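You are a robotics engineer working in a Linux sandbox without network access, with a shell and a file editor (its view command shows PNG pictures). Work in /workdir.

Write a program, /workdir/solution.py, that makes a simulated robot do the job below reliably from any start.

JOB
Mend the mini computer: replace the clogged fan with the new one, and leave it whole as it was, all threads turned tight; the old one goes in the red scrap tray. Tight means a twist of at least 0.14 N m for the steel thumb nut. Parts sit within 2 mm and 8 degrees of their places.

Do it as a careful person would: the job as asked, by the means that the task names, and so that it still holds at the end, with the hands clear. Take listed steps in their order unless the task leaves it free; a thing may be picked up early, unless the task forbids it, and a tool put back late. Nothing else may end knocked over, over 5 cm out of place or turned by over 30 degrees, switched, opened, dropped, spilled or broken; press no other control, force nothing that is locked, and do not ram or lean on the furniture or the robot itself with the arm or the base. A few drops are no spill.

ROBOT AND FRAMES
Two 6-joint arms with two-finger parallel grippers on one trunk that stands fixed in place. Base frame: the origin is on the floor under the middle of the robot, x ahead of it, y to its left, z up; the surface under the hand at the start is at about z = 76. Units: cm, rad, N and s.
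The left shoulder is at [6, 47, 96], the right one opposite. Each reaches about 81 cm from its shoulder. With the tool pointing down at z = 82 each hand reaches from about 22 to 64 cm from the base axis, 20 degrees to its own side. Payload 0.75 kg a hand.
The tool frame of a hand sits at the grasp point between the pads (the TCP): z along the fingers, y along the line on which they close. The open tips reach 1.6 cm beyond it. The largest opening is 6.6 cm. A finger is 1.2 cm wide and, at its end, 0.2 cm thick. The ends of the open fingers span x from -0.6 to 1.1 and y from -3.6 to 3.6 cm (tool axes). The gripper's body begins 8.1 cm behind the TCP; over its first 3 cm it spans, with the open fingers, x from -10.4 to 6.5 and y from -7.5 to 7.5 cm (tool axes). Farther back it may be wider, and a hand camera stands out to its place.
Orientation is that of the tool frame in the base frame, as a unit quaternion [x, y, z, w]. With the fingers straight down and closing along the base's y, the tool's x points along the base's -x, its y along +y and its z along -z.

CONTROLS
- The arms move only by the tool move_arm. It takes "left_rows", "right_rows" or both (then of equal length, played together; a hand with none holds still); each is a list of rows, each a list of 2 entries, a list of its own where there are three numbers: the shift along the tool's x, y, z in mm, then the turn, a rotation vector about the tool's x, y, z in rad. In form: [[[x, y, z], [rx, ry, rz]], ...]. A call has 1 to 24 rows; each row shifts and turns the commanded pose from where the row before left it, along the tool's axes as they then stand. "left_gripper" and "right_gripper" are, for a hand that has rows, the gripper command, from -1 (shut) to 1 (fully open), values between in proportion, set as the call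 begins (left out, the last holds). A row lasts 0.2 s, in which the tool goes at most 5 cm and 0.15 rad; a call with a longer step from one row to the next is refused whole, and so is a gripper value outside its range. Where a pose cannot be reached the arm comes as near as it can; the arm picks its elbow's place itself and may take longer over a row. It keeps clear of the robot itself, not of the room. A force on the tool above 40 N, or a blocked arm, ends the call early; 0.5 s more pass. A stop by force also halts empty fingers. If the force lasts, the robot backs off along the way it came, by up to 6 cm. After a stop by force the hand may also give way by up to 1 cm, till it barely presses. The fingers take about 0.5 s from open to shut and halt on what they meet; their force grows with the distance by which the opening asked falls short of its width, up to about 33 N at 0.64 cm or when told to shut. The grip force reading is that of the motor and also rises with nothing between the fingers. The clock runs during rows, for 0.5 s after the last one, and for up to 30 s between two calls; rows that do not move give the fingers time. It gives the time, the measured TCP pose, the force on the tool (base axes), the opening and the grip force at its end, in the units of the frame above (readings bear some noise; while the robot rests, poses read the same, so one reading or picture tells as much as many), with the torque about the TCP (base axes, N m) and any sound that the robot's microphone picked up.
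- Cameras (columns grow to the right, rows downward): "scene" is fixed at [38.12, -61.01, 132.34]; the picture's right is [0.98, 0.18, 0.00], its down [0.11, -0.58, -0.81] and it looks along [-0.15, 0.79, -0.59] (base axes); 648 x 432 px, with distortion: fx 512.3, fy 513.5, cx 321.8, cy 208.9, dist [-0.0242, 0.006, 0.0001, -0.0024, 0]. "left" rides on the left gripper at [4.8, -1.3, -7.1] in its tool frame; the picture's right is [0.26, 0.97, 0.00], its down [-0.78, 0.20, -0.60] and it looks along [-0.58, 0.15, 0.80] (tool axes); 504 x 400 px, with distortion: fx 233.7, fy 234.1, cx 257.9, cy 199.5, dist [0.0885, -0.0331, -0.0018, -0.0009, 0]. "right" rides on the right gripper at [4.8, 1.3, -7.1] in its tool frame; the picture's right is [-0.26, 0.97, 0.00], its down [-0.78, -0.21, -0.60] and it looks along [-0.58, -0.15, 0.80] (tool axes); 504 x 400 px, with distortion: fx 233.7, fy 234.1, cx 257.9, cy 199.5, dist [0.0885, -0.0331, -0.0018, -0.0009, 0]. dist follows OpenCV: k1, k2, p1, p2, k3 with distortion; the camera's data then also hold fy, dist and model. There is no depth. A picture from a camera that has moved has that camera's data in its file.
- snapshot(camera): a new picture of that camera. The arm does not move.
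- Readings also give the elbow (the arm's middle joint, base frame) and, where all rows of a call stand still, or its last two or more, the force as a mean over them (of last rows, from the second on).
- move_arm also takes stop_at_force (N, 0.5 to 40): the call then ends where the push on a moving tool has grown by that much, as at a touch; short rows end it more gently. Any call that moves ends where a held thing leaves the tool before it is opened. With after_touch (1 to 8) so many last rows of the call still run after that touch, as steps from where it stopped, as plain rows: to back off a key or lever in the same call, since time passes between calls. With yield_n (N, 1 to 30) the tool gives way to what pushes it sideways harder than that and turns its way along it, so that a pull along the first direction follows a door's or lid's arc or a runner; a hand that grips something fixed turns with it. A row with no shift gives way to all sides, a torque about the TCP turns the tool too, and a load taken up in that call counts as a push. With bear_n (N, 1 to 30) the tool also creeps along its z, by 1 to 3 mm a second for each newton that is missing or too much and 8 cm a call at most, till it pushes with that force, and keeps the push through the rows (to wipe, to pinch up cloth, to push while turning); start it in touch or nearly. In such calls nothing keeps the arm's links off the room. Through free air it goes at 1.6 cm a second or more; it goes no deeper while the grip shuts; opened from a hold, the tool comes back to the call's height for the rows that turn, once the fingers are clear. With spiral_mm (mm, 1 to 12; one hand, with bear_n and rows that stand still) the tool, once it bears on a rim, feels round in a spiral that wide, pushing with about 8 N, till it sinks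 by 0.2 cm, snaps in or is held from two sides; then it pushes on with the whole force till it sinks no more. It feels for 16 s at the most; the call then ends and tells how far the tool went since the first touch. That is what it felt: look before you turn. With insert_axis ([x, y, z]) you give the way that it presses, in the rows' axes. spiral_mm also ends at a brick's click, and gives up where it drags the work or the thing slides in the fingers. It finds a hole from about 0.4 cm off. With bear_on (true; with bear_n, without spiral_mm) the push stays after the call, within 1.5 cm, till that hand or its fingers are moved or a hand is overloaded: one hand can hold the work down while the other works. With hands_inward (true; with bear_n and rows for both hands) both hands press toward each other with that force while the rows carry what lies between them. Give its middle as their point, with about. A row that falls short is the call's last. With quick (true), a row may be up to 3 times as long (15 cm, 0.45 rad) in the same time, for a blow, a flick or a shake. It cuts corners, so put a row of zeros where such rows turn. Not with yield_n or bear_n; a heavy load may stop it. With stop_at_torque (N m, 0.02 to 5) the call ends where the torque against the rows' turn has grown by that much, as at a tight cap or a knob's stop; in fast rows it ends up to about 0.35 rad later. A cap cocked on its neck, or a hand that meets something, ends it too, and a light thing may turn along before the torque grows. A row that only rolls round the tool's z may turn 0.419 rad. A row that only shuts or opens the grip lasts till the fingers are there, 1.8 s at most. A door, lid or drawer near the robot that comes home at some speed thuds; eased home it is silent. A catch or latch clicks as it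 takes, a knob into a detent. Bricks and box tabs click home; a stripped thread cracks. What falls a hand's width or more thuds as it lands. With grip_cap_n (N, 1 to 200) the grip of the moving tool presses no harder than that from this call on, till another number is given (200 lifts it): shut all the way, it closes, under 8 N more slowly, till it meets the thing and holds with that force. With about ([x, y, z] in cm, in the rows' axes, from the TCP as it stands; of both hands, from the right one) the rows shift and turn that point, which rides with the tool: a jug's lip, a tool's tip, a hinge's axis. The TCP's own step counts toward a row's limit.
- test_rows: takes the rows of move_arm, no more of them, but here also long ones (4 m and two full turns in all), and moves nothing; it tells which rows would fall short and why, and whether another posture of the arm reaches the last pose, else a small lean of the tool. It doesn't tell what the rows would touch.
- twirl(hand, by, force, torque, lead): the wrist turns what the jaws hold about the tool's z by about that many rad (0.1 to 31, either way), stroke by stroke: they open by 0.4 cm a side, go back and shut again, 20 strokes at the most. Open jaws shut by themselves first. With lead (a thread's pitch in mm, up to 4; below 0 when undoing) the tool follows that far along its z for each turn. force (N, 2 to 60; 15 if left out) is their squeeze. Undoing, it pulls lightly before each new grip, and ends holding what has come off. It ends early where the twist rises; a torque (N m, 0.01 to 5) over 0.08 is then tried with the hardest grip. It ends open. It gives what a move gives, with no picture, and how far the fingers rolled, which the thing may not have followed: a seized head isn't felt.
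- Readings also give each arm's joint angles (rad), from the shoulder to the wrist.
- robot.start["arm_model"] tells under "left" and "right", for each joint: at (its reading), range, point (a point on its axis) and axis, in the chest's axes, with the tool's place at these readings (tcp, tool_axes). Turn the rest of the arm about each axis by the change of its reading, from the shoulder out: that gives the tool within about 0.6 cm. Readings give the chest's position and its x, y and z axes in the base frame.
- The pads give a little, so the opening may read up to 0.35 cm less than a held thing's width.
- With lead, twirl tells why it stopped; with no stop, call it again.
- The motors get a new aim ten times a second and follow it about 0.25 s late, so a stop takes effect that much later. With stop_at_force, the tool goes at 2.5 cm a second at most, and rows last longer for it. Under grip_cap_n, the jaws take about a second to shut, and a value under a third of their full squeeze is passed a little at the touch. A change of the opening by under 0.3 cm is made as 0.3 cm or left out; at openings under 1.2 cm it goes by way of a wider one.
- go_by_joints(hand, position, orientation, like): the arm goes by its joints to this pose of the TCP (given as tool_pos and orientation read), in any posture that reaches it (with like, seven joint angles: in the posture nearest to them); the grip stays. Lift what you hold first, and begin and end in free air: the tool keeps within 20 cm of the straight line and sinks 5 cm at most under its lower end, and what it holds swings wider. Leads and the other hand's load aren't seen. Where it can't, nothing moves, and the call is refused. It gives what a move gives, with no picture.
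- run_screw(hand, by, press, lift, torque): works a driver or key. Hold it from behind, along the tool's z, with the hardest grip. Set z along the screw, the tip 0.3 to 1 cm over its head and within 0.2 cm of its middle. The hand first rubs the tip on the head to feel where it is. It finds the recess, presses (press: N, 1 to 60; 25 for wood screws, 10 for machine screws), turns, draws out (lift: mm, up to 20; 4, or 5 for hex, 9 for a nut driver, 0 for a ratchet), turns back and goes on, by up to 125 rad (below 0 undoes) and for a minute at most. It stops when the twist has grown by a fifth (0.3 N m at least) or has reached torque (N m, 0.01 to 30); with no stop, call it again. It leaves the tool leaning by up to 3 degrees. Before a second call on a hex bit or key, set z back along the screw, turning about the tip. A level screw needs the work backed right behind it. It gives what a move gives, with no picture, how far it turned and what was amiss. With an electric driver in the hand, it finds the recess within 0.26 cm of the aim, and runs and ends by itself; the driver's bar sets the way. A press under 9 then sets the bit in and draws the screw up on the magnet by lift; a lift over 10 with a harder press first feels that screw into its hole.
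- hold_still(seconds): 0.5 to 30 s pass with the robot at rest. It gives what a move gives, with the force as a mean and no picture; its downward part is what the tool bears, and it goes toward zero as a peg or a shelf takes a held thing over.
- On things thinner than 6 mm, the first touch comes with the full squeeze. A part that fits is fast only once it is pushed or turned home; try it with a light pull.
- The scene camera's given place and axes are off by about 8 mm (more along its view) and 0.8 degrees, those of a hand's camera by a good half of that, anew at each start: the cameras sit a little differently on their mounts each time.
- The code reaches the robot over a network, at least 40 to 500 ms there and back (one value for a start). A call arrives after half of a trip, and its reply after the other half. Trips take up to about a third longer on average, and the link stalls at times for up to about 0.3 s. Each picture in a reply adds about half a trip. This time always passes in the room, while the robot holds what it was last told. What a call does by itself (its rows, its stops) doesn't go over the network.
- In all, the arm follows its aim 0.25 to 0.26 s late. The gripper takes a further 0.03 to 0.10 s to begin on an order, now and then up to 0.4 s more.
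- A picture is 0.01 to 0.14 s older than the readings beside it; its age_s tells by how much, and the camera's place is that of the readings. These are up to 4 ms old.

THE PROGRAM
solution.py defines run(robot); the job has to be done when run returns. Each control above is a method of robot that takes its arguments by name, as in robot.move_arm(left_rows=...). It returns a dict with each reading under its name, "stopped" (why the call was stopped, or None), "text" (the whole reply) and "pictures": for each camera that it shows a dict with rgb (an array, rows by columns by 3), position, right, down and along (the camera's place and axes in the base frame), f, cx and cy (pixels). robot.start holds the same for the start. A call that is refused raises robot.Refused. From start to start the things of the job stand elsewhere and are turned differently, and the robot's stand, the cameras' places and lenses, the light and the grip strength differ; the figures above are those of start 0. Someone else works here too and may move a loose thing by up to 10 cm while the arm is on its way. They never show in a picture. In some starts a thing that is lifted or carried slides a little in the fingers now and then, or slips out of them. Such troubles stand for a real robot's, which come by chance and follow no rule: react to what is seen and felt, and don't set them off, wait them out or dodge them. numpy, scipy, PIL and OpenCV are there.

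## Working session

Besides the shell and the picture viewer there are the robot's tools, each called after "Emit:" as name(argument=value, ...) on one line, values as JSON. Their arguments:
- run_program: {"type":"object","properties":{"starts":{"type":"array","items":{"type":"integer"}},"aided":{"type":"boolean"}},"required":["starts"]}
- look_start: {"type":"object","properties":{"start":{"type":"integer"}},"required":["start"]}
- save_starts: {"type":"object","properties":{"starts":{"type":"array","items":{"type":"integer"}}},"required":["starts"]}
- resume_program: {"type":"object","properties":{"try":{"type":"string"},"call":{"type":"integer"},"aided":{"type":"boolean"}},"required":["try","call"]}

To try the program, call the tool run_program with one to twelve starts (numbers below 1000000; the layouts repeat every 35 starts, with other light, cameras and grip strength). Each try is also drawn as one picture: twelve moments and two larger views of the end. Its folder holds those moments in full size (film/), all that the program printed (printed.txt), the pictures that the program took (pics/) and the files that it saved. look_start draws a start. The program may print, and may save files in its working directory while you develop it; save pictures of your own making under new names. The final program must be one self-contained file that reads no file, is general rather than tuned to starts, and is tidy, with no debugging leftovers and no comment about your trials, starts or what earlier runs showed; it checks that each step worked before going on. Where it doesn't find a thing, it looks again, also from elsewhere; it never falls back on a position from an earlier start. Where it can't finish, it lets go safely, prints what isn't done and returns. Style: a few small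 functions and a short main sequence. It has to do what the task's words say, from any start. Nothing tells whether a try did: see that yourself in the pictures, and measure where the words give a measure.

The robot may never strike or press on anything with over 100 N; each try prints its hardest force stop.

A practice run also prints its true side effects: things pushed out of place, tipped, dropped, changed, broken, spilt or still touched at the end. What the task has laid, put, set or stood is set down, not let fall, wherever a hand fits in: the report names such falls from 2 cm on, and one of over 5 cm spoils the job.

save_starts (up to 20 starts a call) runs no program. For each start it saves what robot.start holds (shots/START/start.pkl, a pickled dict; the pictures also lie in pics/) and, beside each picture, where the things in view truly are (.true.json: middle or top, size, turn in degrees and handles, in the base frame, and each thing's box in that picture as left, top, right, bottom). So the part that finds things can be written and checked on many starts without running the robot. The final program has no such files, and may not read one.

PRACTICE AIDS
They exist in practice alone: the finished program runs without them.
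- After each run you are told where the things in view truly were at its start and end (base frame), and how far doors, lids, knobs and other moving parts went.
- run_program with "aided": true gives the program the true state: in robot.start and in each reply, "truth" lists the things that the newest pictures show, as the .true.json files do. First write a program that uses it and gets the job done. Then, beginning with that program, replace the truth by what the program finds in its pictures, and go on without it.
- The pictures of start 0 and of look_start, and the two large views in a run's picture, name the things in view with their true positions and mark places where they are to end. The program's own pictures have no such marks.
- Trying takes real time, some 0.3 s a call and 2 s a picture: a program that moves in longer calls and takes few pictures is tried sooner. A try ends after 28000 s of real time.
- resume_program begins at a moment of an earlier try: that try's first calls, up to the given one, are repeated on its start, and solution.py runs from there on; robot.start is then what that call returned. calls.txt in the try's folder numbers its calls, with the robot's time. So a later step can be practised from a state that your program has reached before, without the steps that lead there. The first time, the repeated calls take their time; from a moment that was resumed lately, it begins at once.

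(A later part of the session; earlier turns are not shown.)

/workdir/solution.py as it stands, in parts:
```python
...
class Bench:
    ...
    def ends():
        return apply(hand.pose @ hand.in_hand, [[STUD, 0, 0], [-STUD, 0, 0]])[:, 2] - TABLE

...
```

View /tmp/a715.png

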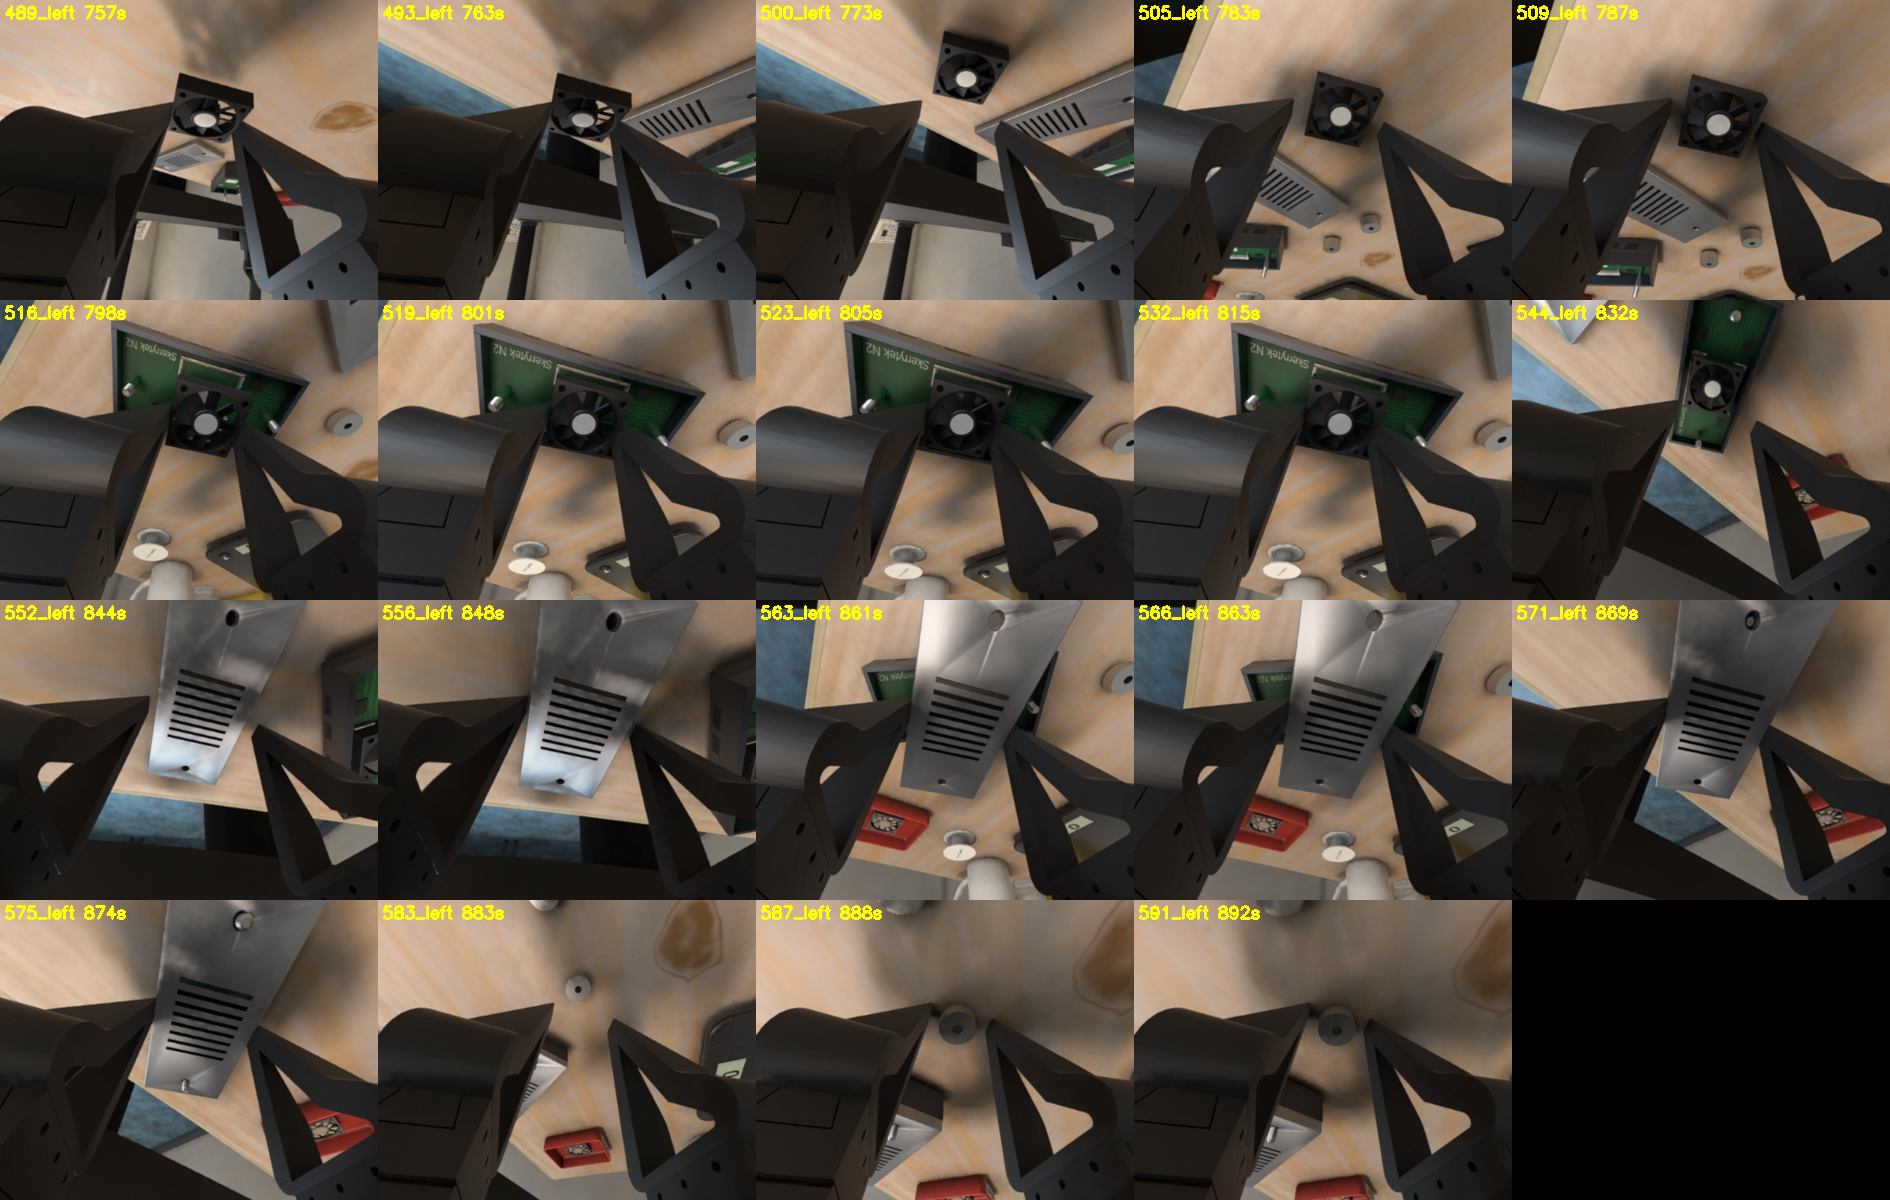

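View /tmp/a710.png

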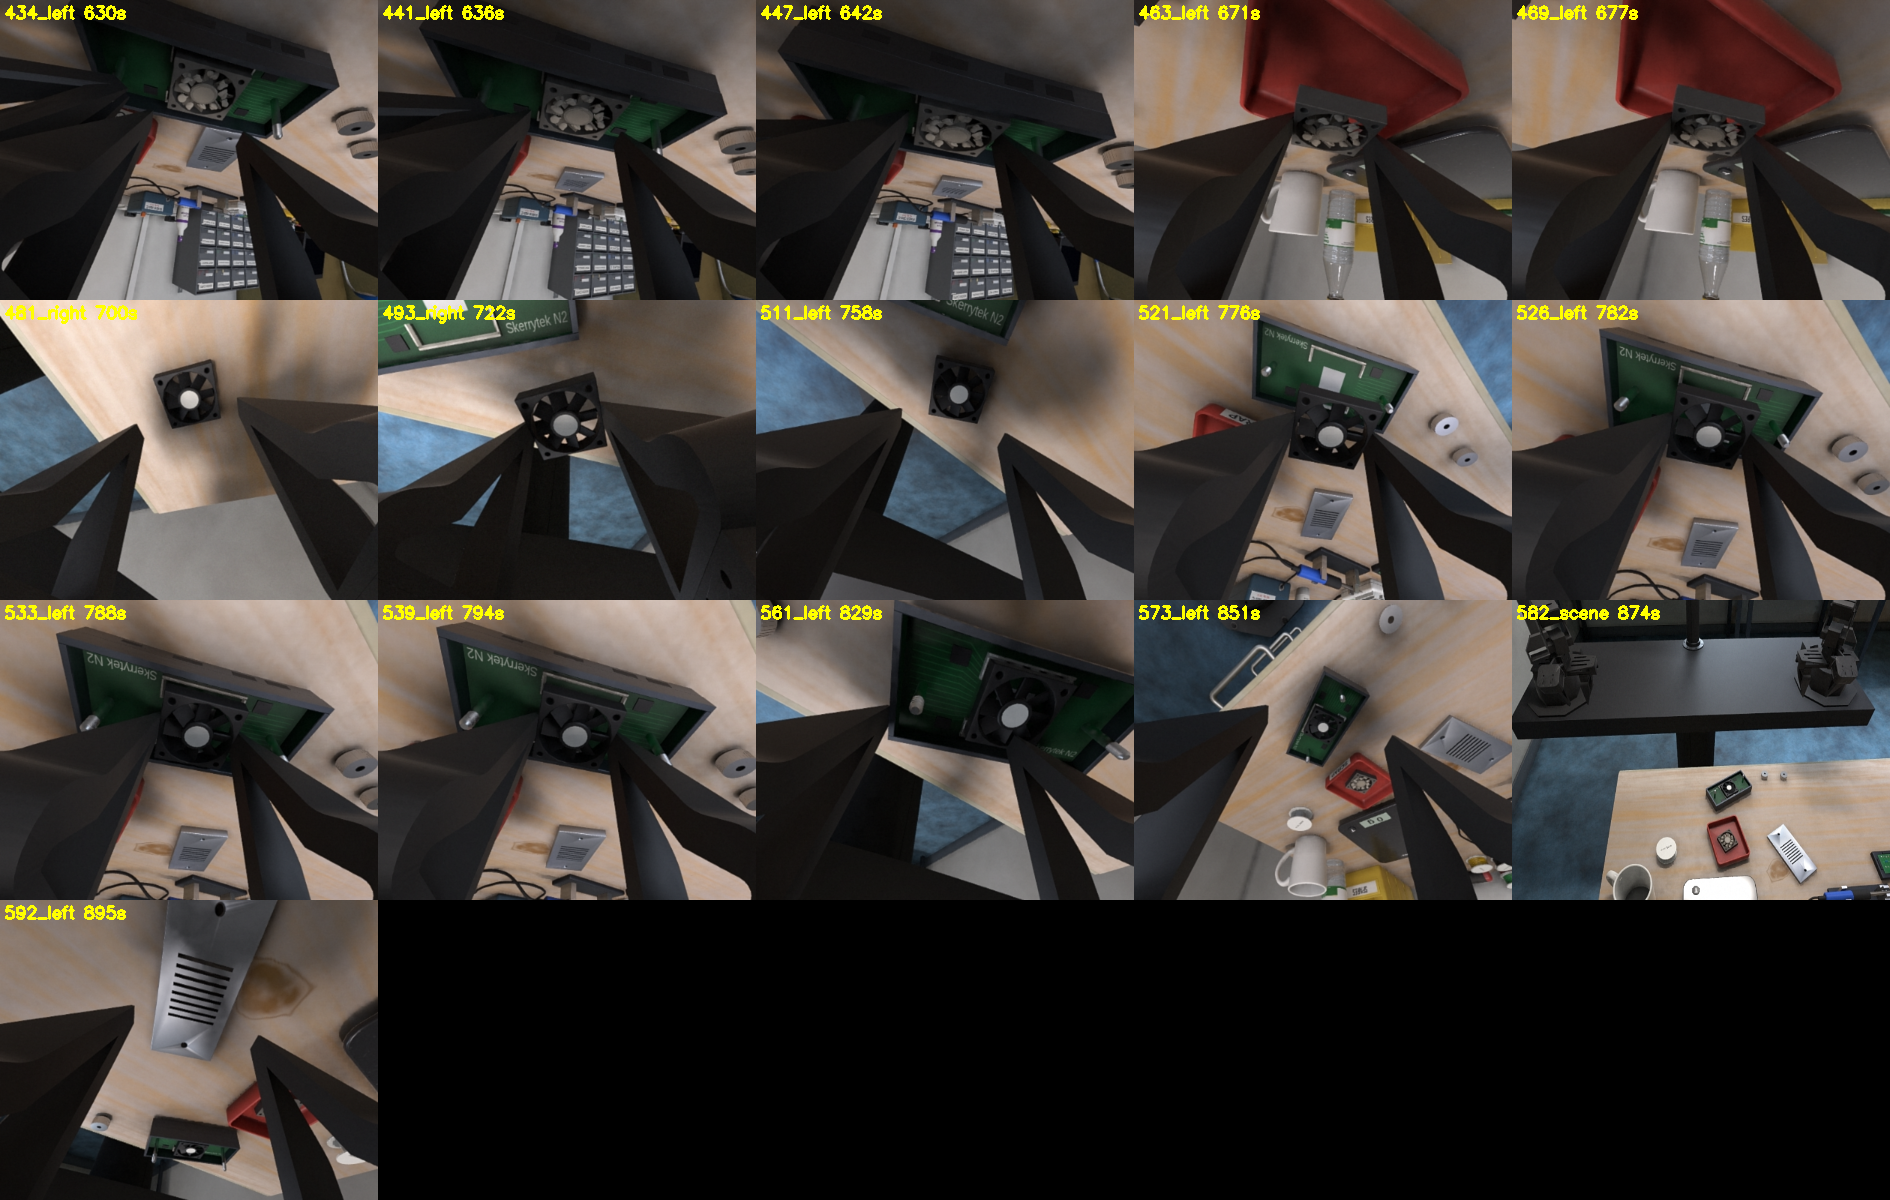

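```bash
cd /workdir/runs; python - <<'E'
import cv2,glob,numpy as np
ims=[]
for s in range(709,721):
    im=cv2.resize(cv2.imread(sorted(glob.glob(f'083_start{s}/film/*.png'))[-1]),(480,320));cv2.putText(im,str(s),(5,25),0,.8,(0,255,255),2);ims.append(im)
cv2.imwrite('/tmp/ends.png',np.vstack([np.hstack(ims[i:i+4]) for i in range(0,12,4)]))
E
cd /workdir; cmp solution.py runs/083_start720/solution.py && cmp solution.py dev/good_081.py && echo "solution.py is the version that was run"; grep -nE "open\(|pickle|truth|/workdir|imread|imwrite|sleep" solution.py; grep -n "^import\|^from" solution.py; for d in runs/081_start*; do echo "$d: $(tr '\n' '|' < $d/printed.txt)"; done
```

```text
solution.py is the version that was run
5:import contextlib
6:import itertools
8:import cv2
9:import numpy as np
10:from scipy.spatial.transform import Rotation
runs/081_start628: take off lid: stopped in row 5 (left hand): the held thing left the tool; the commanded pose is now the measured one|take off lid: stopped in row 5 (left hand): the held thing left the tool; the commanded pose is now the measured one|take off lid: stopped in row 5 (left hand): the held thing left the tool; the commanded pose is now the measured one|scrap old fan: the old fan is out of sight|
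runs/081_start629: 
runs/081_start630: 
runs/081_start631: 
runs/081_start632: take off lid: stopped in row 21 (left hand): the held thing left the tool; the commanded pose is now the measured one|put on lid: the lid lies where no hand gets at it|
runs/081_start633: put on lid: the lid is out of sight|
runs/081_start635: fit new fan: a pose is out of reach|
runs/081_start636: 
runs/081_start637: 
runs/081_start638: 
runs/081_start654: screw on nut: the nut is out of sight|
runs/081_start661: fit new fan: the new fan does not snap in|
```

View /tmp/ends.png

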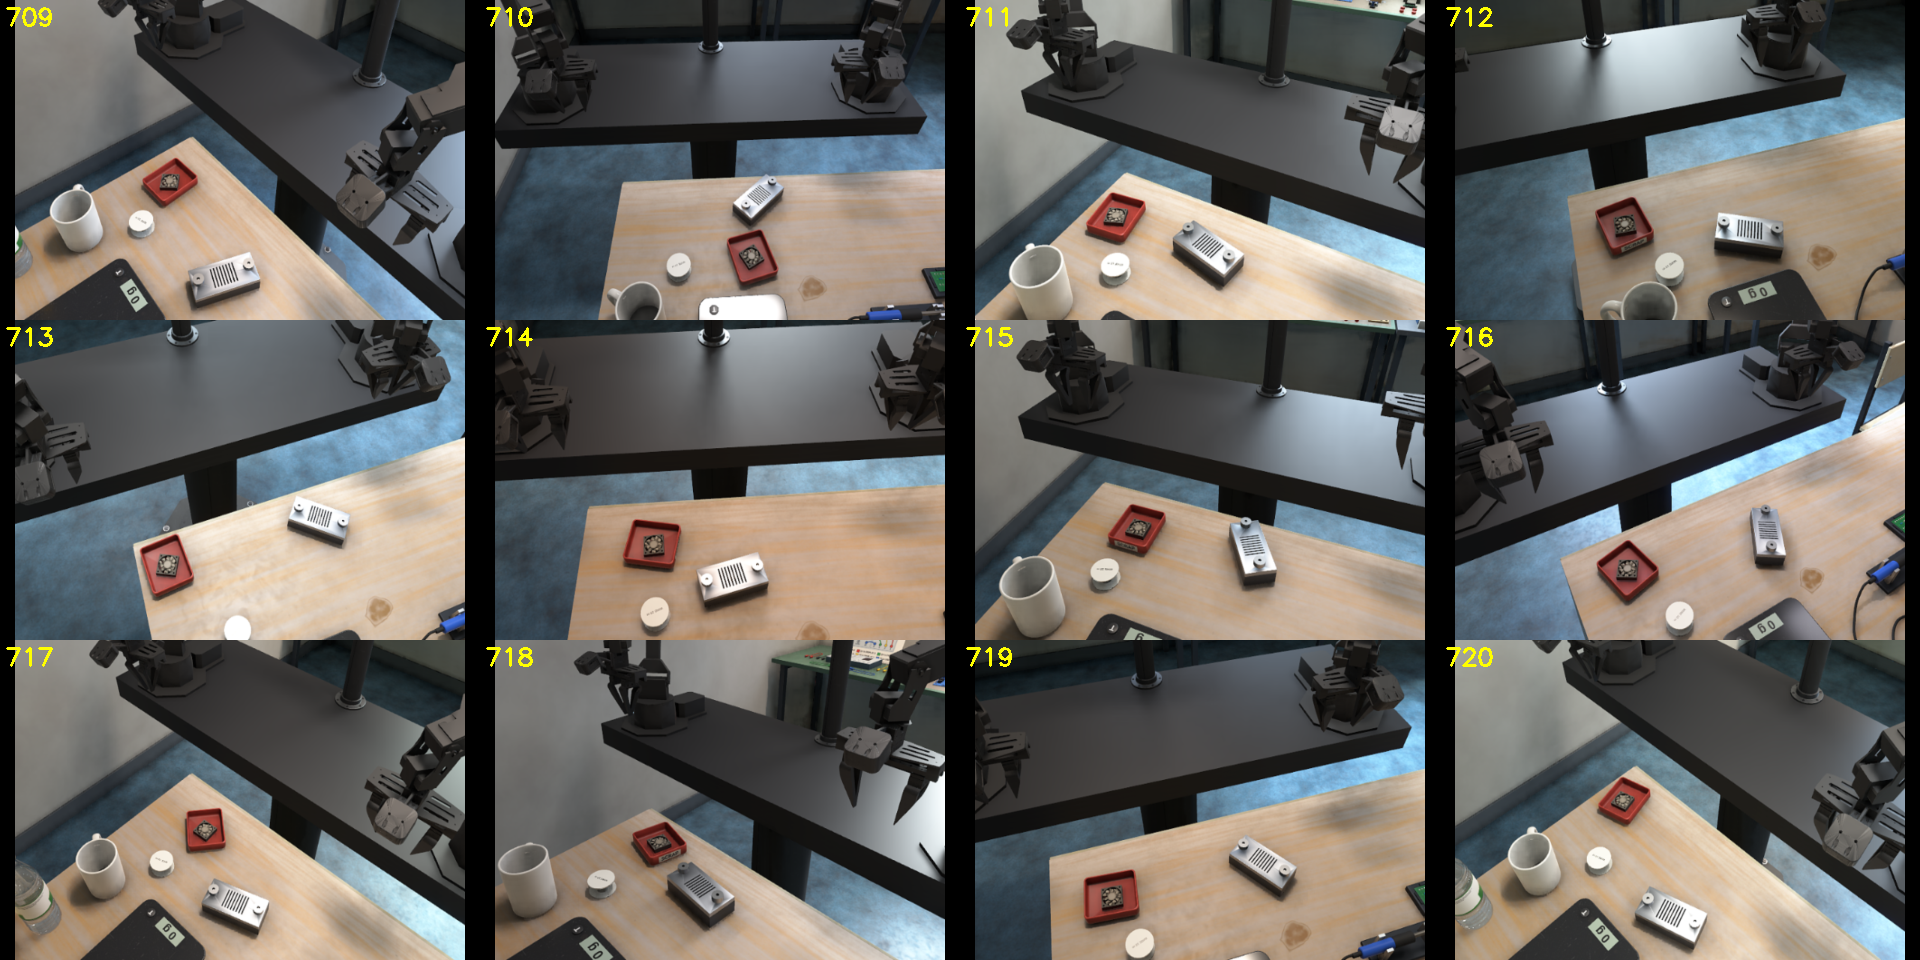

